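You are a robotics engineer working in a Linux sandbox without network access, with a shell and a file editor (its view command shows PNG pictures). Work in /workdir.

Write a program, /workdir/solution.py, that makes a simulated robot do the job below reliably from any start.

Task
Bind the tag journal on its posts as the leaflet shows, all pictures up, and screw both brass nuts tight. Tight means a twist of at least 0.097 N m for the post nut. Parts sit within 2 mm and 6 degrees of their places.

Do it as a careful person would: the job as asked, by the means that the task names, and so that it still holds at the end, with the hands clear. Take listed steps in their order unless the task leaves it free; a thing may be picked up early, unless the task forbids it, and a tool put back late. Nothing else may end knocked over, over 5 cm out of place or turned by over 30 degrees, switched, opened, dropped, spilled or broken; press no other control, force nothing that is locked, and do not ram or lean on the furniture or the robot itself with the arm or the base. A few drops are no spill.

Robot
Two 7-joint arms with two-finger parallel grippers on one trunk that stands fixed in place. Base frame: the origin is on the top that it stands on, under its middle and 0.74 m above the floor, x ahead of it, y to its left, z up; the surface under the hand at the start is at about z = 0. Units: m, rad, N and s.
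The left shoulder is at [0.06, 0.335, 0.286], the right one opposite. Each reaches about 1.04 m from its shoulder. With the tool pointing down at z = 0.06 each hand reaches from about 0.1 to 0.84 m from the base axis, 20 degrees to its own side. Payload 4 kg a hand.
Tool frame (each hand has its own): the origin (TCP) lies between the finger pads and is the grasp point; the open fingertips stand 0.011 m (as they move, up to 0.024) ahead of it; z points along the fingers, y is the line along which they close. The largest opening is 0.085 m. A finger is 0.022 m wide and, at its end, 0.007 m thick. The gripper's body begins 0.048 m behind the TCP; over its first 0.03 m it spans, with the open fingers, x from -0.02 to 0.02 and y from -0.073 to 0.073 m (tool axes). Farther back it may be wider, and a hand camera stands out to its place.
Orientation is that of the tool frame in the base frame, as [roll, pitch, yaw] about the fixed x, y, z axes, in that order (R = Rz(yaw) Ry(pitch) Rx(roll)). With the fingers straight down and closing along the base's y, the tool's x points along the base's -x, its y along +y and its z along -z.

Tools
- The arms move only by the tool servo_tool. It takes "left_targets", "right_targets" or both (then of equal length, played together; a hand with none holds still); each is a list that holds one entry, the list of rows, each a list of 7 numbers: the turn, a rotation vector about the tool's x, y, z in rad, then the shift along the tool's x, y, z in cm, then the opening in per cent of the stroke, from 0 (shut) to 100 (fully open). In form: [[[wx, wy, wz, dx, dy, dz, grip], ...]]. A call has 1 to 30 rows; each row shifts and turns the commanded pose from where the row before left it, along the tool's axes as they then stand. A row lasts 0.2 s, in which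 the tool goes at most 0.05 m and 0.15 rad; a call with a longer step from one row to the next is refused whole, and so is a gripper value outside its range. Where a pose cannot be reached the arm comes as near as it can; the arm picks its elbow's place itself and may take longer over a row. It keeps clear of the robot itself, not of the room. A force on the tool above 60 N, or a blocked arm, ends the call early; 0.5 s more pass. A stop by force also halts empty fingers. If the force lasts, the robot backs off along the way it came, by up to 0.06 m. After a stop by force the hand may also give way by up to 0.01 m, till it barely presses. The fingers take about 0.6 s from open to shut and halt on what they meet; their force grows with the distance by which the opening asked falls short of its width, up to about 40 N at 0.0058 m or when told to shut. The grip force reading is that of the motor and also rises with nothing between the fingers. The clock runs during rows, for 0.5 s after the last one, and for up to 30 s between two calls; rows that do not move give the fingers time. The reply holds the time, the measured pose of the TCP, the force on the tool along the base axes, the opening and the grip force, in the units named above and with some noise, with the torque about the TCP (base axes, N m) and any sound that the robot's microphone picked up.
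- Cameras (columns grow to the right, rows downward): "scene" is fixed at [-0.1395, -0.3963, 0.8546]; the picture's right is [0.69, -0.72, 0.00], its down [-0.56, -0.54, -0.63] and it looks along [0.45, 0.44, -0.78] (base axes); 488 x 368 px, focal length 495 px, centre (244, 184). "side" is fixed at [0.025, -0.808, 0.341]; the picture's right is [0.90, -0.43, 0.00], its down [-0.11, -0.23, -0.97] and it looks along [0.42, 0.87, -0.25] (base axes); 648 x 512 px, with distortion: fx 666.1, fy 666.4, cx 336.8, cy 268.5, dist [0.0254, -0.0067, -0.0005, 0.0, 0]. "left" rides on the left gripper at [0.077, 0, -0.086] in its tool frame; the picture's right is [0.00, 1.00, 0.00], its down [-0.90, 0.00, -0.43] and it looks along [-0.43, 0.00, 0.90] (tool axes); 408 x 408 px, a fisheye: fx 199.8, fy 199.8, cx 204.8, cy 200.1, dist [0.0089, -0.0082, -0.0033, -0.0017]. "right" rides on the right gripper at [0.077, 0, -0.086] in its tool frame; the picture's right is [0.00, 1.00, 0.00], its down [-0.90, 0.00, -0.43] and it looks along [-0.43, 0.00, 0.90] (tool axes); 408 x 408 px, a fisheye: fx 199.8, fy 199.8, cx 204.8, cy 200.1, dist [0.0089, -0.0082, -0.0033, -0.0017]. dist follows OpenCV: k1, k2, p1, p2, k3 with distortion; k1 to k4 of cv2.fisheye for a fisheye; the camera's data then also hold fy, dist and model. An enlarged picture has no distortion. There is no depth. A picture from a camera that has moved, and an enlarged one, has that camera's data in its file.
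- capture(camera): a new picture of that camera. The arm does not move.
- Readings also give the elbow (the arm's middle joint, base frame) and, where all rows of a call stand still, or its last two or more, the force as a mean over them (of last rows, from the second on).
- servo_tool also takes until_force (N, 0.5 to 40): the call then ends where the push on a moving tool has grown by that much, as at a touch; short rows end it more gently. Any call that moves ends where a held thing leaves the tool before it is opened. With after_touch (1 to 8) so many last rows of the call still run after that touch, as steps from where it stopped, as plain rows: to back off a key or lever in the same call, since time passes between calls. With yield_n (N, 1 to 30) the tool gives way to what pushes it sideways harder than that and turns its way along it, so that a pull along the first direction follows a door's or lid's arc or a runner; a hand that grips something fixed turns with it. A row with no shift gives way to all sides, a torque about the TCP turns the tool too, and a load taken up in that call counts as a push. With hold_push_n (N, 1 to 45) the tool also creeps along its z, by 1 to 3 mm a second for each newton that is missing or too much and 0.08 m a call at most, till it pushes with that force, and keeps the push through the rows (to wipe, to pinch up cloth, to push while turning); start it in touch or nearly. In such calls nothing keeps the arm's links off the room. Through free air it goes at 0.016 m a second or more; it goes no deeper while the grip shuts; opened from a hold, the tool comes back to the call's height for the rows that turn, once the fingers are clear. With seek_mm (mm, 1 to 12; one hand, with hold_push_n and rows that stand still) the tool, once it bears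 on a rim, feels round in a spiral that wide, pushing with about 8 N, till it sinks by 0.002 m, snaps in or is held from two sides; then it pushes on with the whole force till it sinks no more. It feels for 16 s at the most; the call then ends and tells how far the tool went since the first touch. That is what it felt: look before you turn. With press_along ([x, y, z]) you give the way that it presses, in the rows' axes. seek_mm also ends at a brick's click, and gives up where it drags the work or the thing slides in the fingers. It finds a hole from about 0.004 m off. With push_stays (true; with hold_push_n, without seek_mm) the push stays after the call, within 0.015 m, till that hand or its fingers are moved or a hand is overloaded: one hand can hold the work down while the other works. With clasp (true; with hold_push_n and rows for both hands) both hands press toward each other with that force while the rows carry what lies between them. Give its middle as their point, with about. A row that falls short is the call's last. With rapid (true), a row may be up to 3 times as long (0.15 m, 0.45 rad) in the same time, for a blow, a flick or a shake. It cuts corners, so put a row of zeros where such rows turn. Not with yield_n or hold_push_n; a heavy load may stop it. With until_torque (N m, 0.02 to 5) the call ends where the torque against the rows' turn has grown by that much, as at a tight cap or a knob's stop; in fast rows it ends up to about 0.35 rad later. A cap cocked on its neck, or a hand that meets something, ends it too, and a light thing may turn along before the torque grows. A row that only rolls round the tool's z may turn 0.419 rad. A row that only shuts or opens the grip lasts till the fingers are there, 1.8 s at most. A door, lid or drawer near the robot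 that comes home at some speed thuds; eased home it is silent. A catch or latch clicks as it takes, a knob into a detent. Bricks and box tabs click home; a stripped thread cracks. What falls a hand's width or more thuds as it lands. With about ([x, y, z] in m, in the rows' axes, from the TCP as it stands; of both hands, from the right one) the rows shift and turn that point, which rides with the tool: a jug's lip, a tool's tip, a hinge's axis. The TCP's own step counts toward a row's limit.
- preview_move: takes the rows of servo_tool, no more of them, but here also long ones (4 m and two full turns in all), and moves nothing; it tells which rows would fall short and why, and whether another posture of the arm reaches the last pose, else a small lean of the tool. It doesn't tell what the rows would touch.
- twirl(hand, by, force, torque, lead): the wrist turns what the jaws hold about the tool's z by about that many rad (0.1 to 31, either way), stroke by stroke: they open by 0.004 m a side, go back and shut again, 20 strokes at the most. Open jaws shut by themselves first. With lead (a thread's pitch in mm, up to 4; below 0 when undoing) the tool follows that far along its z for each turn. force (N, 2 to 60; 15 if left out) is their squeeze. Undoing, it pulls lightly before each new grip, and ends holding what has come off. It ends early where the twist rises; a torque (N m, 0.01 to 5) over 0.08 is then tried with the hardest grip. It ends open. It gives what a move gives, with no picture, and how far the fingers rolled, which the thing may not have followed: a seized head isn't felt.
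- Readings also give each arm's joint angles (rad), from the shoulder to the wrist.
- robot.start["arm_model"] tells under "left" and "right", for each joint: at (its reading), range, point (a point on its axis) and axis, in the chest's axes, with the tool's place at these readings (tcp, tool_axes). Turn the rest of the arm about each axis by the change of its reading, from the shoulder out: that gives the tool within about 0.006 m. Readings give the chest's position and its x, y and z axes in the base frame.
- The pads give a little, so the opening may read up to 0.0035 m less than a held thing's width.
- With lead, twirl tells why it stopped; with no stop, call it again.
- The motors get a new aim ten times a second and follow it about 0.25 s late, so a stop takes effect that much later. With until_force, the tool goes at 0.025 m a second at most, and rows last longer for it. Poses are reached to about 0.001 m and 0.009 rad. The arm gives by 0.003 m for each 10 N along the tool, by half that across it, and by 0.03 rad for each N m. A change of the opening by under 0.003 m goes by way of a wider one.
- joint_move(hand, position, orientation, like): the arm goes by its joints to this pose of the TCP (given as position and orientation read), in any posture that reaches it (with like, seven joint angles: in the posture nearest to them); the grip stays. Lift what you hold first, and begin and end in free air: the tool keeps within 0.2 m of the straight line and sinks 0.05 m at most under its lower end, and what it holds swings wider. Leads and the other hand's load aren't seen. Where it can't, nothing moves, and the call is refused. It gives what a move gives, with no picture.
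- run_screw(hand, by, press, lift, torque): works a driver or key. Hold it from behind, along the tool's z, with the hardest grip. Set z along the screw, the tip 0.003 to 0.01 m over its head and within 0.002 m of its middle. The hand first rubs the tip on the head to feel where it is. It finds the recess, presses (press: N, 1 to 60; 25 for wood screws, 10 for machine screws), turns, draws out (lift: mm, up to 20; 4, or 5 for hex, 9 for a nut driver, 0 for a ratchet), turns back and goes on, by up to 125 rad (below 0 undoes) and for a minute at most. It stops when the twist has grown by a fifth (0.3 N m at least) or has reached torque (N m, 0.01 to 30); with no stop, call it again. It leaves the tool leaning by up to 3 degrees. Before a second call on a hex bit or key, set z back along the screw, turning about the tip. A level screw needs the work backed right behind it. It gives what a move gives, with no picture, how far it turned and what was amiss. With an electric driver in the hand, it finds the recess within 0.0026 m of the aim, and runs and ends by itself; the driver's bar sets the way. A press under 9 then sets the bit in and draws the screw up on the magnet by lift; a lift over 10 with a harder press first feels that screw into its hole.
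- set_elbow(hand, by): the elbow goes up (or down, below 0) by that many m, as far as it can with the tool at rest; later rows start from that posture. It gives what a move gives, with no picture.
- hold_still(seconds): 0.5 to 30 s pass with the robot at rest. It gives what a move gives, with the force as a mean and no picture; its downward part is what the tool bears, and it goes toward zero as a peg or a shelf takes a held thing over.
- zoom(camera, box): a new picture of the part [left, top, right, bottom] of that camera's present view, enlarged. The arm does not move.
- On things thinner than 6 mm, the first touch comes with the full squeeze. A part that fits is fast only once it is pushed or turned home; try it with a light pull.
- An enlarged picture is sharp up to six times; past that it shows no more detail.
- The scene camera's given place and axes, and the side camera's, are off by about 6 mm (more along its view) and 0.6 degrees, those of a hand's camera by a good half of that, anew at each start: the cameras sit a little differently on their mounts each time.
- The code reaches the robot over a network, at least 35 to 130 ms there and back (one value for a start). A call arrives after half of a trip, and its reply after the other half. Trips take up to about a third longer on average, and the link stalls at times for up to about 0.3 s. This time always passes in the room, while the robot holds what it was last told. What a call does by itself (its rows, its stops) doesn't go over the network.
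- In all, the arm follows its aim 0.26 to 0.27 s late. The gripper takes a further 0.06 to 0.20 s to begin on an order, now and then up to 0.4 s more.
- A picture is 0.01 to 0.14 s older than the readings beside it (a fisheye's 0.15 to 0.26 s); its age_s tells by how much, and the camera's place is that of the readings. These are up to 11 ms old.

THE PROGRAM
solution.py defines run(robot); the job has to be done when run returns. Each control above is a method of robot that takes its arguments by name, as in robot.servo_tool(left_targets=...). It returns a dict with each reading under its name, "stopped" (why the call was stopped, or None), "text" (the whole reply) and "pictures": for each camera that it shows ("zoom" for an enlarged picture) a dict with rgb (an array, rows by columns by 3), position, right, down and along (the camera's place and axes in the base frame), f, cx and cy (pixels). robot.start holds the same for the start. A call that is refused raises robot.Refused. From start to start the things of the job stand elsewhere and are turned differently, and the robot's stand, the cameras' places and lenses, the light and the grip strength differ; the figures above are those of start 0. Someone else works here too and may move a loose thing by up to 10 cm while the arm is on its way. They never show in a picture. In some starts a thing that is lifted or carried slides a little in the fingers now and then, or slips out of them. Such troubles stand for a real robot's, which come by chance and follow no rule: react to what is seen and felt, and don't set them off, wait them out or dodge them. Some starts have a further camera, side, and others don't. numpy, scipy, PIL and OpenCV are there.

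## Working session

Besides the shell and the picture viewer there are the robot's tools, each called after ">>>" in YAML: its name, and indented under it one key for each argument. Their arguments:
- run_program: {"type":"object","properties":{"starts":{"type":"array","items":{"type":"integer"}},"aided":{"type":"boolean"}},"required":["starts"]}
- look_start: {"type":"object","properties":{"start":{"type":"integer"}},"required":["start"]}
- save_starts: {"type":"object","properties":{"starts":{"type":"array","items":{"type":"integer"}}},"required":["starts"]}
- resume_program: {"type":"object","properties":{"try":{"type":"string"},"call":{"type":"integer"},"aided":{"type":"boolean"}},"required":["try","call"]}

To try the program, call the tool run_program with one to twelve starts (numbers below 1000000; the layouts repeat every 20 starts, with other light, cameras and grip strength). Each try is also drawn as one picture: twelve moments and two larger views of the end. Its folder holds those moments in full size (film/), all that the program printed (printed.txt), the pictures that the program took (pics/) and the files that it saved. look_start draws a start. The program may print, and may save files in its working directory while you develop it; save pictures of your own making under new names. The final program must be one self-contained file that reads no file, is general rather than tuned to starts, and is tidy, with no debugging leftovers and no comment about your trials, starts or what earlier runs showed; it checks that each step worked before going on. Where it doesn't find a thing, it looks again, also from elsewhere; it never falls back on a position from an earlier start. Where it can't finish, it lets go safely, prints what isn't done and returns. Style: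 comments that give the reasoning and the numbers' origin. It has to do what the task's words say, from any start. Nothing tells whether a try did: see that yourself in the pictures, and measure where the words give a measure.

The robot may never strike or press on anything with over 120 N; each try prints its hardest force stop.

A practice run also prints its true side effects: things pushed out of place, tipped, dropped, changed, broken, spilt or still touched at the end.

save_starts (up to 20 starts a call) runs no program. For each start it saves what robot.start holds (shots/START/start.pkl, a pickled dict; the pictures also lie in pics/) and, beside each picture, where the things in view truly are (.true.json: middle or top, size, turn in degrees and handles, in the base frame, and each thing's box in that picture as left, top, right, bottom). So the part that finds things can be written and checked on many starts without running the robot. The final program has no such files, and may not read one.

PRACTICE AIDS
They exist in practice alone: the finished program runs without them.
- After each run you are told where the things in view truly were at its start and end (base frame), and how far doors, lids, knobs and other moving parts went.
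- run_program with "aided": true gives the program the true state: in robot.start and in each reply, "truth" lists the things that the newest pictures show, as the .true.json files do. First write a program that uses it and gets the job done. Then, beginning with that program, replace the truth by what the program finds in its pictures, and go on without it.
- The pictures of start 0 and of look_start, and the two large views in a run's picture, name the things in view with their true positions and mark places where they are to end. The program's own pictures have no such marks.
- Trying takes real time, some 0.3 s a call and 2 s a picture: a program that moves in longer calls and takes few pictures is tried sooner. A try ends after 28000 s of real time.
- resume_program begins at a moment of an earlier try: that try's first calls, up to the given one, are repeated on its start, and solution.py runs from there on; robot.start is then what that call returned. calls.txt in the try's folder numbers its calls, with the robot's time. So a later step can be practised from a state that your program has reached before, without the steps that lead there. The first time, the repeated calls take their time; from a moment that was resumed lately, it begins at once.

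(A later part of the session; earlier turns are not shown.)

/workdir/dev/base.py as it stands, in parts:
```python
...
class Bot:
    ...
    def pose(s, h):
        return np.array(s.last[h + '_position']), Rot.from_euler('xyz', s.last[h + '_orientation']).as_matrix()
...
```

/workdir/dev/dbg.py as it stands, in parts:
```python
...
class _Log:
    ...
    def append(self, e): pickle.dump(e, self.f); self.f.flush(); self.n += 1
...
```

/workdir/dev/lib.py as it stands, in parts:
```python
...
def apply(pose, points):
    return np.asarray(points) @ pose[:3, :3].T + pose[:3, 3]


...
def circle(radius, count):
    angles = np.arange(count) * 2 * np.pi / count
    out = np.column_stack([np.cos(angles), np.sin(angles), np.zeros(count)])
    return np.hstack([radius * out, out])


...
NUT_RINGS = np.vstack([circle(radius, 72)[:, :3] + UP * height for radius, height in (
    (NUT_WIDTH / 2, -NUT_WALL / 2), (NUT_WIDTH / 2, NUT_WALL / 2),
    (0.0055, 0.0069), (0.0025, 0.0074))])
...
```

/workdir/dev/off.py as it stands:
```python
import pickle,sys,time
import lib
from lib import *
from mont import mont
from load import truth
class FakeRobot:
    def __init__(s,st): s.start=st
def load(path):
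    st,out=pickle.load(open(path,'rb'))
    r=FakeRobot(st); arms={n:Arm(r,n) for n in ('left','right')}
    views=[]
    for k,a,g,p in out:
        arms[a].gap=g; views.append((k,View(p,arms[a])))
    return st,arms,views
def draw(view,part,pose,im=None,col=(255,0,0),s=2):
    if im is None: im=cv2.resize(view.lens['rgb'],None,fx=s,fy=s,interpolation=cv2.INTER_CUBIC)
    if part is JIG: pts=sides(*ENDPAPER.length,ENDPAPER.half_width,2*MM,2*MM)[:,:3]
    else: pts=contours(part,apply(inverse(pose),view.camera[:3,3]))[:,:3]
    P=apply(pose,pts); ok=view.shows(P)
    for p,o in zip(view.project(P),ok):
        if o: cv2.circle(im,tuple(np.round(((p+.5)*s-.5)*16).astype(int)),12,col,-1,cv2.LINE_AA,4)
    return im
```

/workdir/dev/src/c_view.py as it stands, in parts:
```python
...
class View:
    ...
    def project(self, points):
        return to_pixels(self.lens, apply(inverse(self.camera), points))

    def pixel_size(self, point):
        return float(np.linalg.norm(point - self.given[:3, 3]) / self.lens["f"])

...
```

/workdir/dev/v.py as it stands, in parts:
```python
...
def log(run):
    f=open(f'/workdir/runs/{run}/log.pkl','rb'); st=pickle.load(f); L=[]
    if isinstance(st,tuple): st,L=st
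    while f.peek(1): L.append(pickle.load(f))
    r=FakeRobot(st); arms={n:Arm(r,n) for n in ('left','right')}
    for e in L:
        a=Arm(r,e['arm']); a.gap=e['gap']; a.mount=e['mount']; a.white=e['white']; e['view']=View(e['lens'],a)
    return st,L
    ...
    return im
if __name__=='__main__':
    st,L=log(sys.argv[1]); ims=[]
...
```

```bash
cd /workdir/runs; n=$(grep -n "^survey" 032_start80/debug.txt | sed -n 2p | cut -d: -f1); tail -n +$n 032_start80/debug.txt | grep -v "stop=None at.*gap 0.08" | cut -c1-190 | head -90
```

```text
survey () leaflet [501.0, 39.1, -0.0] rpy [0.0, 0.0, -0.6]
  nut#104 left guess [118.4, -129.0, 19.0] -> ([103.4, -123.2, 3.5], 0, [0.0, 0.0, 1.0]) [0.88] [-0.02, 0.0]
    left [('until_force', 3)] stop=None at [103.8, -123.3, 25.2] aim-err [0.4, -0.1, -0.3] goal [103.4, -123.2, 25.5] F [0.7 0.  0.3] gap 0.0268
    gap asked 0.0000 got 0.0146 F [0.2  0.05 0.1 ] at [104.1, -123.5, 26.6] aim-err [0.7, -0.3, 0.5]
    picked t=687.8 grip force 31.1
    left [] stop=23 (left hand): the held thing left the tool at [212.9, -105.8, 118.2] aim-err [0.0, 0.0, 0.0] goal [314.0, 34.8, 110.5] F [ 0.9 -0.6 -0.1] gap 0.0001
Trouble (screw on the first nut): the left arm stopped: stopped in row 23 (left hand): the held thing left the tool; the commanded pose is now the measured one
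survey (1,) leaflet [501.0, 39.1, -0.0] rpy [0.0, 0.0, -0.6]
  postnut#118 q=0.30 [316.6, 36.3, 68.3] d [1.3, 0.2, 1.3]
  fit#120+1 right front  q=0.83 [295.7, 35.4, 60.7] rpy [-0.0, -0.0, -90.7] | d [-1.5, -0.2, 0.0] rpy [-0.0, -0.0, -0.2]
  nut#121 left guess [192.4, -203.3, 19.0] -> ([181.5, -203.3, 6.8], 1, [-0.3, 1.0, 0.0]) [0.31, 0.62, 0.59, 0.92, 0.92, 0.64, 0.59, 0.85, 0.86] [-0.08, -0.07]
  work place left (0, np.float64(0.0), -0.62, 0.62) (array([0.47  , 0.49  , 0.0074]), np.float64(0.5235987755982978)) 2.0
    left [('until_force', 3)] stop=7 (left hand): TOUCH at [182.0, -203.2, 31.6] aim-err [0.5, 0.1, -0.0] goal [181.5, -203.3, 28.9] F [-0.1  0.4  0.3] gap 0.0264
    left [] stop=None at [183.1, -205.6, 37.9] aim-err [1.6, -2.3, 5.8] goal [181.5, -203.3, 32.1] F [0.45 0.02 6.13] gap 0.0
    gap asked 0.0000 got 0.0 F [0.45 0.02 6.13] at [183.1, -205.6, 37.9] aim-err [1.6, -2.3, 5.8]
    left [] stop=None at [183.0, -205.6, 38.1] aim-err [1.5, -2.3, 6.0] goal [181.5, -203.3, 32.1] F [ 0.12 -0.16  0.19] gap 0.0267
    gap asked 0.0268 got 0.0267 F [ 0.12 -0.16  0.19] at [183.0, -205.6, 38.1] aim-err [1.5, -2.3, 6.0]
Trouble (screw on the first nut): the fingers missed
survey (2,) leaflet [501.0, 39.1, -0.0] rpy [0.0, 0.0, -0.6]
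  postnut#135 q=0.34 [316.4, 36.4, 68.0] d [0.9, -0.1, 0.8]
  fit#137+1 right front  q=0.85 [295.9, 35.3, 60.7] rpy [-0.0, -0.0, -90.7] | d [0.1, 0.2, 0.0] rpy [-0.0, -0.0, -0.0]
  nut#138 left guess [188.3, -211.5, 19.0] -> ([177.5, -207.2, 6.0], 1, [-0.2, 1.0, 0.0]) [0.33, 0.52, 0.5, 0.74, 0.73, 0.44, 0.44, 0.73, 0.72] [-0.03, -0.16]
  work place left (0, np.float64(0.0), -0.62, 0.62) (array([0.47  , 0.49  , 0.0074]), np.float64(0.5235987755982978)) 1.9
    left [('until_force', 3)] stop=7 (left hand): TOUCH at [177.2, -206.2, 31.5] aim-err [-0.3, 0.9, -0.0] goal [177.5, -207.2, 28.0] F [-0.3  0.4  0.4] gap 0.0268
    left [] stop=None at [177.7, -208.2, 38.0] aim-err [0.2, -1.1, 5.9] goal [177.5, -207.1, 32.1] F [0.06 0.02 6.12] gap 0.0
    gap asked 0.0000 got 0.0 F [0.06 0.02 6.12] at [177.7, -208.2, 38.0] aim-err [0.2, -1.1, 5.9]
    left [] stop=None at [177.4, -208.0, 38.3] aim-err [-0.1, -0.9, 6.2] goal [177.5, -207.1, 32.1] F [-0.01  0.    0.29] gap 0.0269
    gap asked 0.0268 got 0.0269 F [-0.01  0.    0.29] at [177.4, -208.0, 38.3] aim-err [-0.1, -0.9, 6.2]
Trouble (screw on the first nut): the fingers missed
survey (3,) leaflet [501.0, 39.1, -0.0] rpy [0.0, 0.0, -0.6]
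  postnut#152 q=0.27 [316.9, 36.7, 68.9] d [1.3, 0.2, 1.8]
  fit#154+1 right front  q=0.83 [296.0, 35.3, 60.7] rpy [-0.0, -0.0, -90.6] | d [0.0, 0.1, 0.0] rpy [-0.0, -0.0, 0.1]
  nut#155 left guess [199.2, -209.0, 19.0] -> ([185.4, -208.3, 6.3], 1, [-0.1, 1.0, 0.0]) [0.31, 0.53, 0.54, 0.93, 0.92, 0.57, 0.54, 0.8, 0.83] [-0.01, -0.07]
  work place left (0, np.float64(0.0), -0.62, 0.62) (array([0.47  , 0.49  , 0.0074]), np.float64(0.5235987755982978)) 1.9
    left [('until_force', 3)] stop=7 (left hand): TOUCH at [185.0, -207.6, 31.8] aim-err [-0.4, 0.6, -0.0] goal [185.4, -208.3, 28.4] F [-0.2  0.  -0.3] gap 0.0268
    left [] stop=3 (left hand): the held thing left the tool at [185.0, -210.2, 38.6] aim-err [0.0, 0.0, 0.0] goal [185.4, -208.2, 32.3] F [-0.24  0.17  3.19] gap 0.0001
    gap asked 0.0000 got 0.0001 F [-0.24  0.17  3.19] at [185.0, -210.2, 38.6] aim-err [0.0, 0.0, 0.0]
    gap asked 0.0268 got 0.0267 F [-0.08  0.06  0.05] at [185.0, -210.1, 38.5] aim-err [0.0, 0.1, -0.1]
Trouble (screw on the first nut): the fingers missed
survey (4,) leaflet [501.0, 39.1, -0.0] rpy [0.0, 0.0, -0.6]
  postnut#169 q=0.28 [317.0, 37.7, 70.0] d [1.4, 1.1, 2.9]
  fit#171+1 right front  q=0.83 [295.8, 35.5, 60.7] rpy [-0.0, -0.0, -90.7] | d [-0.2, -0.1, 0.0] rpy [-0.0, -0.0, -0.1]
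    left [] stop=None at [229.8, -186.6, 117.7] aim-err [2.0, -0.2, -0.3] goal [227.8, -186.4, 118.0] F [ 0.03 -0.05 -0.1 ] gap 0.0269
  nut#172 left guess [184.5, -211.4, 19.0] -> ([172.4, -210.7, 4.9], 1, [-0.1, 1.0, 0.0]) [0.32, 0.43, 0.26, 0.77, 0.77, 0.5, 0.26, 0.69, 0.68] [-0.21, -0.1]
  work place left (0, np.float64(0.0), -0.62, 0.62) (array([0.47  , 0.49  , 0.0074]), np.float64(0.5235987755982978)) 1.9
    left [('until_force', 3)] stop=None at [173.1, -211.2, 26.3] aim-err [0.7, -0.6, -0.7] goal [172.4, -210.7, 27.0] F [-0.1  0.2  0. ] gap 0.0269
    gap asked 0.0000 got 0.0147 F [ 0.12 -0.24 -0.12] at [173.2, -211.3, 27.5] aim-err [0.8, -0.7, -0.1]
    picked t=1079.0 grip force 31.0
    left [] stop=None at [471.4, 489.3, 116.7] aim-err [1.4, -0.7, -1.3] goal [470.0, 490.0, 118.0] F [ 0.33 -0.14 -0.2 ] gap 0.0147
    left [('until_force', 3)] stop=15 (left hand): TOUCH at [470.4, 489.5, 27.3] aim-err [0.3, -0.5, -0.0] goal [470.0, 490.0, 18.0] F [0.  0.3 0.5] gap 0.0147
    gap asked 0.0198 got 0.0198 F [-0.23 -0.34 -0.1 ] at [470.4, 489.5, 27.3] aim-err [0.3, -0.5, -0.0]
    gap asked 0.0000 got 0.0139 F [ 0.07 -0.29  0.39] at [480.2, 494.3, 26.4] aim-err [0.0, -0.5, 0.5]
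    left [('until_force', 2)] stop=12 (left hand): TOUCH at [459.9, 482.4, 26.1] aim-err [0.5, -0.6, -0.0] goal [459.4, 483.0, 19.8] F [-0.4  0.5  0. ] gap 0.0139
    gap asked 0.0239 got 0.0239 F [ 0.23 -0.13  0.  ] at [459.8, 482.4, 26.0] aim-err [0.4, -0.6, -0.1]
  nut#174 left guess [474.3, 490.7, 4.7] -> ([470.0, 488.0, 6.4], 0, [0.0, -0.0, 1.0]) [0.84] [0.09, 0.29]
    left [('until_force', 3)] stop=None at [470.7, 488.1, 28.3] aim-err [0.7, 0.1, -0.1] goal [470.0, 488.0, 28.4] F [0.1 0.5 0.2] gap 0.0272
    gap asked 0.0000 got 0.014 F [-0.14 -0.04 -0.15] at [470.5, 488.0, 29.0] aim-err [0.5, 0.0, -0.0]
    picked t=1141.8 grip force 31.1
  jig#176 score 0.84 d [-6.2, 0.1, 0.0] rpy [-0.0, -0.0, -0.1]
  heldnut#177 q=0.96 [313.8, 35.1, 86.5] d [-0.1, -0.3, 0.2]
    left [('until_force', 2)] stop=4 (left hand): TOUCH at [314.9, 36.4, 98.4] aim-err [0.6, -0.1, 0.0] goal [314.3, 36.5, 91.8] F [0.1 0.1 0.5] gap 0.014
    left [] stop=None at [314.5, 36.0, 98.2] aim-err [0.2, -0.5, 1.5] goal [314.3, 36.5, 96.7] F [0.  0.7 3.8] gap 0.014
    wiggle [1.5, 0.0, 0.0] -> [314.5, 36.0, 98.2] F [0.  0.7 3.8]
    left [('until_force', 2)] stop=2 (left hand): TOUCH at [314.5, 36.0, 98.3] aim-err [0.2, -0.5, 0.0] goal [314.3, 36.5, 91.8] F [-0.5  1.4  1.6] gap 0.014
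    left [] stop=None at [314.6, 35.5, 98.0] aim-err [0.3, -1.0, 1.4] goal [314.3, 36.5, 96.6] F [ 0.3 -0.1  4.2] gap 0.014
    wiggle [0.6, 1.6, 0.0] -> [314.6, 35.5, 98.0] F [ 0.3 -0.1  4.2]
    left [('until_force', 2)] stop=3 (left hand): TOUCH at [314.8, 36.4, 98.1] aim-err [0.5, -0.1, 0.0] goal [314.3, 36.5, 91.8] F [-0.6  0.1  2. ] gap 0.014
    left [] stop=None at [315.1, 35.9, 97.9] aim-err [0.8, -0.6, 1.5] goal [314.3, 36.5, 96.4] F [ 0.7 -1.   5.2] gap 0.014
    wiggle [-1.5, 1.4, 0.0] -> [315.1, 35.9, 97.9] F [ 0.7 -1.   5.2]
    left [('until_force', 2)] stop=3 (left hand): TOUCH at [314.6, 36.1, 98.1] aim-err [0.3, -0.4, 0.0] goal [314.3, 36.5, 91.8] F [-0.6  0.7  0.9] gap 0.014
    left [('hold_push_n', 3)] stop=None at [314.7, 33.8, 98.2] aim-err [0.9, -0.7, 0.1] goal [313.8, 34.5, 98.1] F [ 0.2 -0.3  3.2] gap 0.014
    gap asked 0.0240 got 0.0241 F [ 0.07 -0.05  0.99] at [314.5, 33.9, 96.7] aim-err [-0.2, 0.1, -1.5]
  postnut#178 q=0.34 [314.3, 37.2, 62.5] d [-0.1, 2.7, -2.8]
  fit#180+1 left front  q=0.99 [295.7, 35.6, 59.1] rpy [-0.0, -0.0, -90.3] | d [0.5, 0.4, 0.4] rpy [-0.0, -0.0, 0.4]
Trouble (screw on the first nut): a post has no nut
survey (5,) leaflet [501.0, 39.1, -0.0] rpy [0.0, 0.0, -0.6]
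  postnut#193 q=0.25 [317.3, 37.0, 68.6] d [1.8, 0.3, 1.8]
  fit#195+1 right front  q=0.83 [295.8, 35.8, 60.7] rpy [-0.0, -0.0, -90.8] | d [-0.8, -0.4, 0.0] rpy [-0.0, -0.0, -0.5]
  nut#196 left guess [215.4, -239.3, 19.0] -> ([209.8, -244.1, 11.9], 0, [-0.0, 0.0, 1.0]) [0.95] [0.0, 0.04]
    left [('until_force', 3)] stop=None at [210.1, -244.1, 32.8] aim-err [0.3, -0.0, -1.2] goal [209.8, -244.1, 33.9] F [-0.3  0.1 -0.4] gap 0.0269
    gap asked 0.0000 got 0.0142 F [0.02 0.1  0.05] at [210.0, -244.0, 33.6] aim-err [0.2, 0.1, -1.0]
    picked t=1282.7 grip force 31.4
  jig#198 score 0.80 d [-6.3, 0.7, 0.0] rpy [-0.0, -0.0, -0.1]
  heldnut#199 q=0.96 [314.0, 36.3, 86.7] d [0.3, -0.1, 0.6]
    left [('until_force', 2)] stop=8 (left hand): TOUCH at [314.2, 36.1, 93.1] aim-err [0.5, -0.1, 0.0] goal [313.7, 36.1, 90.5] F [-1.4 -0.8  0.7] gap 0.0142
    left [('hold_push_n', 3)] stop=None at [315.7, 34.7, 92.5] aim-err [0.9, -1.2, -0.6] goal [314.8, 35.9, 93.1] F [-1.3  0.5  3.2] gap 0.0142
    gap asked 0.0242 got 0.0246 F [-0.37  0.28  0.69] at [315.2, 35.2, 91.8] aim-err [-0.5, 0.5, -0.7]
  postnut#200 q=0.75 [314.6, 35.0, 70.9] d [1.1, -1.2, 0.1]
  fit#202+1 left front  q=0.99 [296.2, 34.2, 59.2] rpy [-0.0, -0.0, -90.9] | d [2.3, 0.9, 0.4] rpy [-0.0, -0.0, -0.0]
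    left [('until_force', 3)] stop=None at [314.8, 35.1, 92.8] aim-err [0.2, 0.1, -0.7] goal [314.6, 35.0, 93.5] F [ 0.4 -0.3 -0.4] gap 0.0264
```

```bash
cd /workdir/runs; n=$(grep -n "^-- leather" 032_start88/debug.txt | sed -n 1p | cut -d: -f1); tail -n +$n 032_start88/debug.txt | grep -v "stop=None at.*gap 0.08" | cut -c1-190 | head -100
```

```text
-- leather strip False 412.9
  fit#84+1 right leathe q=0.58 [270.6, -350.9, 18.9] rpy [0.6, -0.0, 90.1] | d [-1.6, 0.9, -0.1] rpy [0.6, -0.0, 0.1]
  fit#85+1 right leathe q=0.78 [267.8, -348.6, 12.3] rpy [6.4, -0.1, 91.8] | d [0.6, 3.7, -6.7] rpy [6.4, -0.1, 1.8]
  fit#86+2 right leathe q=0.58 [271.2, -351.5, 20.6] rpy [-0.5, -0.1, 89.9] | d [-2.9, -2.3, 8.6] rpy [-6.8, -0.2, -1.9]
  fit#88+2 right leathe q=0.59 [271.2, -351.5, 20.6] rpy [-0.6, -0.1, 89.9] | d [-2.9, -2.4, 8.6] rpy [-6.9, -0.2, -1.9]
    right [('until_force', 3)] stop=None at [273.8, -350.8, 39.9] aim-err [0.4, 0.7, -0.2] goal [273.4, -351.5, 40.1] F [-0.1 -0.4  0.3] gap 0.0261
    gap asked 0.0000 got 0.014 F [-0.1  -0.18  1.07] at [273.9, -350.7, 41.1] aim-err [0.5, 0.8, 0.4]
    picked t=610.8 grip force 38.6
  jig#90 score 0.59 d [-1.0, 4.6, -0.0] rpy [-0.0, 0.0, 1.1]
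  fit#90+1 right leathe q=0.99 [292.8, 42.1, 83.2] rpy [1.0, -0.3, 89.3] | d [-0.4, 0.4, -1.3] rpy [1.1, -0.1, -0.1]
    right [('until_force', 3)] stop=11 (right hand): TOUCH at [296.7, 42.1, 88.6] aim-err [0.7, -0.3, 0.0] goal [296.1, 42.4, 83.9] F [0.4 0.1 0.7] gap 0.014
    right [] stop=10 (right hand): the held thing left the tool at [296.1, 42.7, 87.7] aim-err [0.1, 0.3, 0.0] goal [296.1, 42.4, 86.9] F [-0.3 -0.2  1.2] gap 0.0001
    wiggle [0.0, 1.8, 0.0] -> [296.1, 42.7, 87.7] F [-0.3 -0.2  1.2]
    right [('until_force', 3)] stop=2 (right hand): TOUCH at [296.1, 41.8, 87.5] aim-err [0.1, -0.6, 0.0] goal [296.1, 42.4, 83.9] F [-0.2  0.3  2. ] gap 0.0001
Trouble (step 11, the leather strip): the leather strip left the fingers
survey (1,) leaflet [495.9, 49.4, -0.0] rpy [0.0, -0.0, 1.6]
-- leather strip True 648.9
  fit#103+1 right leathe q=0.72 [294.6, 38.7, 63.3] rpy [0.0, -0.0, -90.0] | d [3.1, 0.9, -0.2] rpy [0.0, -0.0, 0.5]
  fit#104+1 right front  q=0.98 [294.5, 39.2, 60.3] rpy [0.0, 0.0, -89.3] | d [2.6, 0.7, -0.2] rpy [0.0, 0.0, 1.3]
survey () leaflet [495.9, 49.4, -0.0] rpy [0.0, -0.0, 1.6]
  nut#117 right guess [327.0, -456.8, 19.0] -> ([319.0, -468.6, 10.2], 0, [0.0, 0.0, 1.0]) [0.93] [-0.06, -0.03]
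    right [('until_force', 3)] stop=None at [319.5, -469.0, 31.8] aim-err [0.5, -0.4, -0.4] goal [319.0, -468.6, 32.2] F [ 0.4  0.  -0.1] gap 0.0272
    gap asked 0.0000 got 0.0146 F [-0.17 -0.01 -0.02] at [319.4, -469.3, 32.9] aim-err [0.4, -0.7, 0.1]
    picked t=721.8 grip force 39.4
  jig#119 score 0.79 d [-1.3, -1.3, 0.0] rpy [-0.0, -0.0, -1.3]
  heldnut#119 q=0.90 [314.5, 40.1, 88.7] d [0.5, 0.3, -0.1]
    right [('until_force', 2)] stop=7 (right hand): TOUCH at [312.7, 40.2, 97.4] aim-err [0.3, 0.2, 0.0] goal [312.5, 40.0, 94.0] F [0.9 1.2 0.2] gap 0.0146
    right [] stop=None at [312.8, 40.2, 97.3] aim-err [0.4, 0.2, 1.6] goal [312.5, 40.0, 95.7] F [-1.3  0.3  5.5] gap 0.0146
    wiggle [1.5, 0.0, 0.0] -> [312.8, 40.2, 97.3] F [-1.3  0.3  5.5]
    right [('until_force', 2)] stop=2 (right hand): TOUCH at [312.7, 40.1, 97.4] aim-err [0.3, 0.1, 0.0] goal [312.5, 40.0, 94.0] F [-0.5  0.8  0.5] gap 0.0146
    right [] stop=None at [312.7, 40.1, 97.3] aim-err [0.3, 0.1, 1.6] goal [312.5, 40.0, 95.7] F [-0.6  2.1  4.1] gap 0.0146
    wiggle [0.6, 1.6, 0.0] -> [312.7, 40.1, 97.3] F [-0.6  2.1  4.1]
    right [('until_force', 2)] stop=2 (right hand): TOUCH at [312.7, 40.1, 97.4] aim-err [0.3, 0.1, 0.0] goal [312.5, 40.0, 94.0] F [-0.7  1.   1. ] gap 0.0146
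    right [] stop=None at [312.8, 40.1, 97.3] aim-err [0.4, 0.1, 1.6] goal [312.5, 40.0, 95.7] F [-0.6  1.7  4.5] gap 0.0146
    wiggle [-1.5, 1.4, 0.0] -> [312.8, 40.1, 97.3] F [-0.6  1.7  4.5]
    right [('until_force', 2)] stop=2 (right hand): TOUCH at [312.7, 40.1, 97.4] aim-err [0.3, 0.1, 0.0] goal [312.5, 40.0, 94.0] F [-0.5  0.   0.7] gap 0.0146
    right [('hold_push_n', 3)] stop=None at [315.7, 38.0, 97.0] aim-err [1.1, -0.7, -0.4] goal [314.6, 38.7, 97.4] F [-0.4  1.8  1.9] gap 0.0146
    gap asked 0.0246 got 0.0247 F [-0.34  0.24  0.52] at [316.1, 37.5, 95.5] aim-err [0.4, -0.5, -1.5]
  postnut#120 q=0.71 [314.7, 39.3, 73.6] d [0.4, -0.2, 0.3]
  fit#122+1 right front  q=0.94 [296.1, 39.7, 60.4] rpy [0.0, 0.0, -89.4] | d [-0.4, 1.6, -0.1] rpy [0.0, 0.0, -0.1]
    right [('until_force', 3)] stop=None at [314.7, 38.7, 94.9] aim-err [0.0, -0.6, -1.2] goal [314.7, 39.3, 96.2] F [-0.7  0.   0.1] gap 0.0268
    twirl 31 0.11 -> False [313.0, 39.0, 93.0] |fingers rolled: 16.406|strokes: 6
  postnut#123 q=0.58 [314.8, 39.5, 71.5] d [-0.2, -1.0, -1.0]
  fit#125+1 right front  q=0.84 [296.0, 39.5, 60.4] rpy [0.0, 0.0, -89.7] | d [0.1, -0.1, -0.1] rpy [0.0, 0.0, -0.3]
    right [('until_force', 3)] stop=None at [314.2, 38.9, 93.5] aim-err [-0.5, -0.6, -0.6] goal [314.8, 39.5, 94.1] F [-0.1  0.   0.2] gap 0.0263
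    twirl 31 0.11 -> False [313.5, 39.4, 92.4] |fingers rolled: 16.406|strokes: 6
  postnut#126 q=0.72 [314.1, 39.4, 69.1] d [-0.4, -2.3, -3.2]
  fit#128+1 right front  q=0.92 [295.5, 39.3, 60.6] rpy [-0.0, 0.0, -89.7] | d [0.2, -0.5, 0.0] rpy [-0.0, 0.0, -0.0]
    right [('until_force', 3)] stop=None at [314.6, 39.0, 91.4] aim-err [0.5, -0.4, -0.3] goal [314.1, 39.4, 91.7] F [ 0.  -0.3 -0.6] gap 0.0265
    twirl 31 0.11 -> True [314.9, 38.9, 91.0] |fingers rolled: 1.222|strokes: 3|stopped: the twist at the wrist rose to the torque asked for
    twirl 1.0 0.135 -> True [314.9, 38.8, 91.2] |fingers rolled: 0.035|strokes: 2|stopped: the twist at the wrist rose to the torque asked for
  postnut#129 q=0.85 [315.3, 39.4, 69.7] d [-0.5, -1.0, -0.7]
  fit#131+1 right front  q=0.92 [296.6, 39.2, 60.5] rpy [0.0, 0.0, -89.7] | d [0.1, 1.0, 0.0] rpy [0.0, 0.0, 0.0]
  nut#132 right guess [376.4, -246.6, 19.0] -> None [] None
  nut#134 right guess [410.4, -246.6, 19.0] -> None [] None
Trouble (screw on the second nut): no loose nut was found
survey (1,) leaflet [495.9, 49.4, -0.0] rpy [0.0, -0.0, 1.6]
  postnut#148 q=0.30 [281.3, 41.8, 71.0] d [1.9, 1.2, 3.5]
  fit#150+1 right front  q=0.97 [296.4, 39.3, 60.4] rpy [0.0, 0.0, -89.7] | d [-0.1, -0.1, -0.1] rpy [0.0, 0.0, -0.0]
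  nut#151 right guess [488.6, -384.5, 19.0] -> ([491.2, -392.0, 8.7], 0, [0.0, 0.0, 1.0]) [0.89] [0.12, 0.56]
    right [('until_force', 3)] stop=None at [491.4, -391.9, 31.2] aim-err [0.3, 0.1, 0.5] goal [491.2, -392.0, 30.7] F [-0.1  0.1  1.1] gap 0.0266
    gap asked 0.0000 got 0.0147 F [-0.29 -0.02 -0.04] at [491.5, -392.0, 31.2] aim-err [0.4, 0.0, -0.1]
    picked t=1077.7 grip force 38.3
  jig#153 score 0.86 d [0.1, -1.6, 0.0] rpy [-0.0, -0.0, -1.6]
  heldnut#153 q=0.94 [279.5, 40.0, 88.6] d [0.5, 0.2, -0.1]
    right [('until_force', 2)] stop=6 (right hand): TOUCH at [278.6, 40.0, 99.6] aim-err [1.0, 0.1, 0.0] goal [277.6, 39.8, 93.8] F [ 0.  -0.2  1. ] gap 0.0147
    right [] stop=None at [278.6, 40.1, 99.5] aim-err [1.0, 0.2, 1.6] goal [277.6, 39.8, 97.9] F [ 1.1 -1.3  6.7] gap 0.0147
    wiggle [1.5, 0.0, 0.0] -> [278.6, 40.1, 99.5] F [ 1.1 -1.3  6.7]
    right [('until_force', 2)] stop=1 (right hand): TOUCH at [278.5, 39.9, 99.6] aim-err [0.9, 0.0, 0.0] goal [277.6, 39.8, 93.8] F [ 0.6 -0.3  0.9] gap 0.0147
    right [] stop=None at [278.7, 39.6, 99.5] aim-err [1.1, -0.3, 1.6] goal [277.6, 39.8, 97.9] F [ 1.2 -1.3  5.5] gap 0.0147
    wiggle [0.6, 1.6, 0.0] -> [278.7, 39.6, 99.5] F [ 1.2 -1.3  5.5]
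    right [('until_force', 2)] stop=1 (right hand): TOUCH at [278.7, 39.5, 99.6] aim-err [1.1, -0.4, 0.0] goal [277.6, 39.8, 93.8] F [-0.2  0.1  1.1] gap 0.0147
    right [] stop=None at [278.9, 39.8, 99.5] aim-err [1.3, -0.1, 1.6] goal [277.6, 39.8, 97.9] F [0.9 0.  2.6] gap 0.0147
    wiggle [-1.5, 1.4, 0.0] -> [278.9, 39.8, 99.5] F [0.9 0.  2.6]
    right [('until_force', 2)] stop=1 (right hand): TOUCH at [278.6, 39.3, 99.8] aim-err [1.0, -0.6, 0.0] goal [277.6, 39.8, 93.8] F [ 0.7 -0.9  1.6] gap 0.0147
    right [('hold_push_n', 3)] stop=None at [280.3, 38.2, 99.8] aim-err [0.1, 0.8, 0.0] goal [280.2, 37.4, 99.8] F [ 0.3 -1.7  4.4] gap 0.0147
    gap asked 0.0247 got 0.0246 F [-0.11 -0.02  0.27] at [280.2, 38.0, 99.8] aim-err [-0.1, -0.2, 0.0]
  postnut#154 q=0.25 [281.6, 41.5, 70.3] d [1.9, 0.7, 2.9]
  fit#156+1 right front  q=0.97 [297.0, 39.3, 60.5] rpy [0.0, 0.0, -90.1] | d [0.0, 0.5, -0.0] rpy [0.0, 0.0, -0.4]
Trouble (screw on the second nut): a post has no nut
survey (2,) leaflet [495.9, 49.4, -0.0] rpy [0.0, -0.0, 1.6]
  postnut#169 q=0.33 [281.3, 41.5, 70.3] d [1.6, 0.8, 3.1]
  fit#171+1 right front  q=0.96 [296.9, 39.3, 60.4] rpy [0.0, 0.0, -90.1] | d [-0.0, -0.0, -0.1] rpy [0.0, 0.0, 0.0]
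  nut#172 right guess [378.8, -248.2, 19.0] -> None [] None
Trouble (screw on the second nut): no loose nut was found
survey (3,) leaflet [495.9, 49.4, -0.0] rpy [0.0, -0.0, 1.6]
  postnut#186 q=0.31 [281.6, 42.1, 71.4] d [1.9, 1.0, 4.0]
  fit#188+1 right front  q=0.97 [296.8, 39.3, 60.4] rpy [0.0, 0.0, -90.2] | d [0.0, -0.1, -0.2] rpy [0.0, 0.0, -0.0]
Trouble (screw on the second nut): no loose nut was found
survey (4,) leaflet [495.9, 49.4, -0.0] rpy [0.0, -0.0, 1.6]
  postnut#201 q=0.28 [281.8, 42.0, 71.4] d [1.9, 1.1, 4.0]
  fit#203+1 right front  q=0.96 [297.0, 39.3, 60.4] rpy [0.0, 0.0, -90.1] | d [0.0, 0.2, -0.1] rpy [0.0, 0.0, 0.1]
  nut#204 right guess [378.3, -242.0, 19.0] -> None [] None
Trouble (screw on the second nut): no loose nut was found
survey (5,) leaflet [495.9, 49.4, -0.0] rpy [0.0, -0.0, 1.6]
  postnut#218 q=0.28 [281.0, 41.3, 69.6] d [1.2, 0.3, 2.5]
  fit#220+1 right front  q=0.97 [296.8, 39.4, 60.4] rpy [0.0, 0.0, -90.2] | d [-0.1, -0.2, -0.1] rpy [0.0, 0.0, -0.0]
  nut#221 right guess [380.7, -248.2, 19.0] -> None [] None
Trouble (screw on the second nut): no loose nut was found
Not done: screw on the second nut; tighten the first nut again
```

```bash
cd /workdir/runs; n=$(grep -n "^survey" 032_start84/debug.txt | sed -n 2p | cut -d: -f1); tail -n +$n 032_start84/debug.txt | grep -v "stop=None at.*gap 0.08" | grep -v -E "twirl|postnut|fit#|wiggle" | cut -c1-170 | head -50; grep -h "  nut#" 03[0-2]_*/debug.txt | grep -v None | sed -E 's/.*\], ([012]), \[.*\] (\[[^]]*\])$/\1 \2/' | sort | tr '\n' ';'
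```

```text
survey () leaflet [502.6, 71.7, -0.0] rpy [-0.0, -0.0, 2.9]
    left [] stop=None at [339.0, -144.6, 117.1] aim-err [-1.9, 0.5, -0.9] goal [340.9, -145.1, 118.0] F [-0.11 -0.06  0.  ] gap 0.0272
  nut#106 left guess [384.2, -120.1, 19.0] -> ([379.7, -114.1, 5.0], 2, [0.0, 0.0, 1.0]) [0.89] [0.97, 0.73]
  work place left (0, np.float64(0.0), -0.62, 0.62) (array([0.47  , 0.49  , 0.0074]), np.float64(0.5235987755982978)) 1.5
    left [('until_force', 3)] stop=None at [377.9, -113.8, 27.0] aim-err [-1.7, 0.4, 0.0] goal [379.7, -114.1, 27.0] F [-0.3 -0.1  0.5] gap 0.0272
    gap asked 0.0000 got 0.0146 F [-0.07  0.07  0.26] at [378.0, -113.9, 27.3] aim-err [-1.6, 0.3, -0.3]
    picked t=698.4 grip force 24.9
    left [('until_force', 3)] stop=15 (left hand): TOUCH at [469.2, 490.3, 27.1] aim-err [-0.7, 0.3, -0.0] goal [470.0, 490.0, 18.0] F [-0.7 -0.3  0.2] gap 0.0146
    gap asked 0.0198 got 0.0196 F [-0.11 -0.17  0.27] at [469.2, 490.3, 27.1] aim-err [-0.7, 0.3, -0.0]
    gap asked 0.0000 got 0.014 F [-0.07  0.07  0.23] at [479.1, 497.4, 26.4] aim-err [-1.0, 0.4, 0.4]
    left [('until_force', 2)] stop=11 (left hand): TOUCH at [459.1, 485.0, 26.0] aim-err [-0.6, 0.1, -0.0] goal [459.7, 484.9, 19.9] F [ 0.3 -1.   1. ] gap 0.014
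    gap asked 0.0198 got 0.0201 F [-0.13  0.07  0.22] at [459.0, 485.0, 25.9] aim-err [-0.7, 0.1, -0.1]
    left [] stop=3 (left hand): the held thing left the tool at [484.2, 499.4, 27.7] aim-err [0.3, 0.1, 1.6] goal [483.9, 499.3, 26.1] F [0.6  0.29 0.88] gap 0.0
    gap asked 0.0000 got 0.0 F [0.6  0.29 0.88] at [484.2, 499.4, 27.7] aim-err [0.3, 0.1, 1.6]
    gap asked 0.0268 got 0.0268 F [-0.12  0.02  0.14] at [484.2, 499.4, 27.7] aim-err [0.3, 0.1, 1.6]
Trouble (screw on the first nut): the fingers missed
survey (1,) leaflet [502.6, 71.7, -0.0] rpy [-0.0, -0.0, 2.9]
  nut#123 left guess [457.2, 483.4, 19.0] -> ([458.4, 488.4, 6.8], 1, [-1.0, -0.1, -0.0]) [0.41, 0.89, 0.85, 0.48, 0.33, 0.91, 0.91, 0.41, 0.46] [0.01, 0.06]
  work place left (0, np.float64(0.0), -0.62, 0.62) (array([0.5   , 0.43  , 0.0074]), np.float64(1.0471975511965965)) 2.0
    left [('until_force', 3)] stop=None at [458.1, 488.7, 28.1] aim-err [-0.3, 0.3, -0.6] goal [458.4, 488.4, 28.8] F [-0.3 -0.5 -0.3] gap 0.0271
    gap asked 0.0000 got 0.0147 F [-0.29  0.   -0.13] at [459.2, 488.7, 29.1] aim-err [0.8, 0.3, -0.2]
    picked t=834.4 grip force 24.8
    left [('until_force', 3)] stop=15 (left hand): TOUCH at [500.9, 430.5, 28.9] aim-err [0.9, 0.5, -0.0] goal [500.0, 430.0, 18.0] F [0.2 0.2 1.4] gap 0.0147
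    gap asked 0.0198 got 0.0198 F [0.06 0.01 0.11] at [501.1, 429.6, 28.8] aim-err [1.1, -0.4, -0.1]
    gap asked 0.0000 got 0.015 F [ 0.03 -0.06  0.04] at [506.4, 440.6, 27.4] aim-err [-0.1, 0.3, -0.1]
    left [('until_force', 2)] stop=12 (left hand): TOUCH at [494.4, 419.8, 27.5] aim-err [-0.2, 0.3, -0.0] goal [494.6, 419.5, 21.6] F [-0.6  0.6  1.2] gap 0.015
    gap asked 0.0250 got 0.0248 F [-0.18  0.03  0.1 ] at [494.3, 420.7, 27.2] aim-err [-0.3, 1.2, -0.3]
  nut#125 left guess [502.3, 433.3, 6.6] -> ([501.3, 432.0, 4.5], 0, [-0.0, -0.0, 1.0]) [0.9] [0.01, 0.0]
    left [('until_force', 3)] stop=None at [500.8, 432.3, 26.5] aim-err [-0.5, 0.3, -0.0] goal [501.3, 432.0, 26.6] F [-0.5  0.5  0.1] gap 0.0266
    gap asked 0.0000 got 0.0146 F [-0.13  0.17 -0.2 ] at [501.0, 432.3, 26.5] aim-err [-0.3, 0.3, -0.6]
    picked t=896.2 grip force 24.7
  jig#127 score 0.79 d [-3.2, -1.2, 0.0] rpy [-0.0, -0.0, 0.6]
  heldnut#127 q=0.89 [313.2, 40.9, 87.1] d [0.0, 0.2, 0.2]
    left [('until_force', 2)] stop=8 (left hand): TOUCH at [313.3, 40.7, 94.0] aim-err [0.0, 0.0, 0.0] goal [313.3, 40.7, 91.1] F [0.  0.3 0.7] gap 0.0146
    left [('hold_push_n', 3)] stop=None at [313.6, 41.6, 93.4] aim-err [-0.2, 0.2, -0.6] goal [313.9, 41.5, 94.0] F [-0.5 -0.4  2.3] gap 0.0146
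    gap asked 0.0246 got 0.0253 F [-0.23 -0.07  0.69] at [314.4, 41.9, 92.4] aim-err [0.8, 0.3, -1.0]
    left [('until_force', 3)] stop=None at [313.6, 42.4, 92.7] aim-err [0.3, 0.4, -0.3] goal [313.4, 42.1, 93.1] F [0.4 1.1 0.4] gap 0.0266
    left [('until_force', 3)] stop=None at [312.9, 42.7, 90.4] aim-err [0.0, -0.3, -0.2] goal [312.9, 43.1, 90.7] F [ 0.3 -0.1  0.2] gap 0.0272
    left [('until_force', 3)] stop=None at [312.0, 41.9, 89.2] aim-err [-0.4, -0.6, -0.5] goal [312.5, 42.5, 89.8] F [-0.6 -0.3  0.1] gap 0.0265
  nut#140 left guess [208.0, -360.4, 19.0] -> ([198.3, -359.0, 11.4], 0, [-0.0, -0.0, 1.0]) [0.91] [-0.07, -0.01]
  work place left (0, np.float64(-0.1)) (array([0.53  , 0.4   , 0.0074]), np.float64(-8.881784197001252e-16)) 1.6
    left [] stop=None at [201.5, -359.7, 46.1] aim-err [1.4, -1.6, 0.2] goal [200.1, -358.0, 45.9] F [-0.07  0.01  0.14] gap 0.0268
    left [('until_force', 3)] stop=None at [200.4, -358.1, 33.4] aim-err [0.4, -0.0, 0.1] goal [200.1, -358.0, 33.3] F [-0.3 -0.3  0.6] gap 0.0268
    gap asked 0.0000 got 0.0147 F [0.2  0.11 0.12] at [201.0, -358.1, 34.0] aim-err [0.9, -0.0, 0.1]
    picked t=1160.8 grip force 24.3
    left [] stop=None at [528.9, 401.3, 116.2] aim-err [-1.1, 1.3, -1.8] goal [530.0, 400.0, 118.0] F [ 0.09 -0.07 -0.27] gap 0.0147
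    left [] stop=None at [530.3, 400.3, 50.7] aim-err [-1.7, 0.3, -2.1] goal [532.1, 400.0, 52.9] F [-0.02 -0.05 -0.24] gap 0.0147
    left [('until_force', 3)] stop=17 (left hand): TOUCH at [532.0, 400.3, 26.1] aim-err [-0.0, 0.3, -0.0] goal [532.1, 400.0, 17.9] F [0.  0.2 1.6] gap 0.0147
    gap asked 0.0247 got 0.0245 F [-0.01  0.11  0.11] at [532.0, 400.4, 26.1] aim-err [-0.0, 0.4, -0.0]
  nut#142 left guess [529.3, 400.3, 3.5] -> ([529.4, 400.3, 4.9], 0, [0.0, -0.0, 1.0]) [0.91] [0.0, 0.02]
0 [-0.0, -0.03];0 [-0.0, -0.05];0 [-0.01, -0.04];0 [-0.01, -0.07];0 [-0.01, 0.0];0 [-0.02, -0.15];0 [-0.02, -0.1];0 [-0.02, 0.0];0 [-0.02, 0.0];0 [-0.03, -0.04];0 [-0.03, -0.05];0 [-0.03, 0.02];0 [-0.04, -0.02];0 [-0.04, -0.03];0 [-0.04, -0.09];0 [-0.04, 0.02];0 [-0.04, 0.02];0 [-0.05, -0.01];0 [-0.05, -0.01];0 [-0.05, -0.02];0 [-0.05, -0.13];0 [-0.05, -0.13];0 [-0.05, 0.0];0 [-0.06, -0.02];0 [-0.06, -0.03];0 [-0.06, -0.03];0 [-0.06, -0.08];0 [-0.06, -0.12];0 [-0.06, -0.14];0 [-0.06, -0.16];0 [-0.06, -0.17];0 [-0.06, -0.35];0 [-0.07, -0.01];0 [-0.07, -0.02];0 [-0.07, -0.18];0 [-0.08, -0.05];0 [-0.08, -0.11];0 [-0.09, -0.14];0 [-0.09, -0.32];0 [-0.11, -0.05];0 [-0.12, -0.03];0 [-0.12, -0.11];0 [-0.14, -0.05];0 [-0.2, -0.02];0 [-0.26, -0.32];0 [-0.26, -0.33];0 [0.0, -0.02];0 [0.0, -0.03];0 [0.0, 0.02];0 [0.0, 0.03];0 [0.0, 0.04];0 [0.01, -0.01];0 [0.01, -0.02];0 [0.01, -0.13];0 [0.01, 0.01];0 [0.01, 0.02];0 [0.01, 0.02];0 [0.01, 0.0];0 [0.02, -0.01];0 [0.02, -0.03];0 [0.02, -0.04];0 [0.02, -0.0];0 [0.02, 0.01];0 [0.02, 0.02];0 [0.02, 0.02];0 [0.03, 0.02];0 [0.03, 0.0];0 [0.09, 0.29];0 [0.12, 0.56];1 [-0.01, -0.07];1 [-0.03, -0.16];1 [-0.08, -0.07];1 [-0.12, 0.07];1 [-0.15, -0.18];1 [-0.21, -0.1];1 [0.01, 0.06];1 [0.02, 0.01];2 [0.14, 1.13];2 [0.15, 1.19];2 [0.53, 1.6];2 [0.94, 1.32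];2 [0.97, 0.73];2 [1.01, 0.86];2 [1.07, 1.07];
```

```bash
cd /workdir/dev; cat > n9.py <<'EOF'
from v import *
def crop(v,pose,size=260,r=.014):
    c=v.project(pose[:3,3]); h=r/v.pixel_size(pose[:3,3]); s=size/(2*h)
    M=np.array([[s,0,size/2-s*c[0]],[0,s,size/2-s*c[1]]])
    return cv2.warpAffine(v.lens['rgb'],M,(size,size),flags=cv2.INTER_CUBIC),M
if __name__=='__main__':
    ims=[]
    for a in sys.argv[1:]:
        run,ks=a.split(':'); st,L=log(run)
        for k in ks.split(','):
            k=int(k)
            for e in L[k:k+2]:
                if e['kind']!='nut': continue
                im,M=crop(e['view'],e['pose'])
                for p in e['view'].project(apply(e['pose'],NUT_RINGS[72::6])): cv2.circle(im,tuple(np.round(M@[*p,1]).astype(int)),1,(0,255,255),-1)
                cv2.putText(im,f'{run[9:]}:{k}',(3,14),0,.5,(255,0,0),1); ims.append(im)
    W=6; ims+=[np.zeros_like(ims[0])]*(-len(ims)%W)
    cv2.imwrite('v1.png',np.vstack([np.hstack(ims[i:i+W]) for i in range(0,len(ims),W)])[...,::-1])
EOF
python3 n9.py 032_start80:174,121,155,196 032_start88:151,117 032_start103:116,118,135,137,154,156
```

```text
(no output)
```

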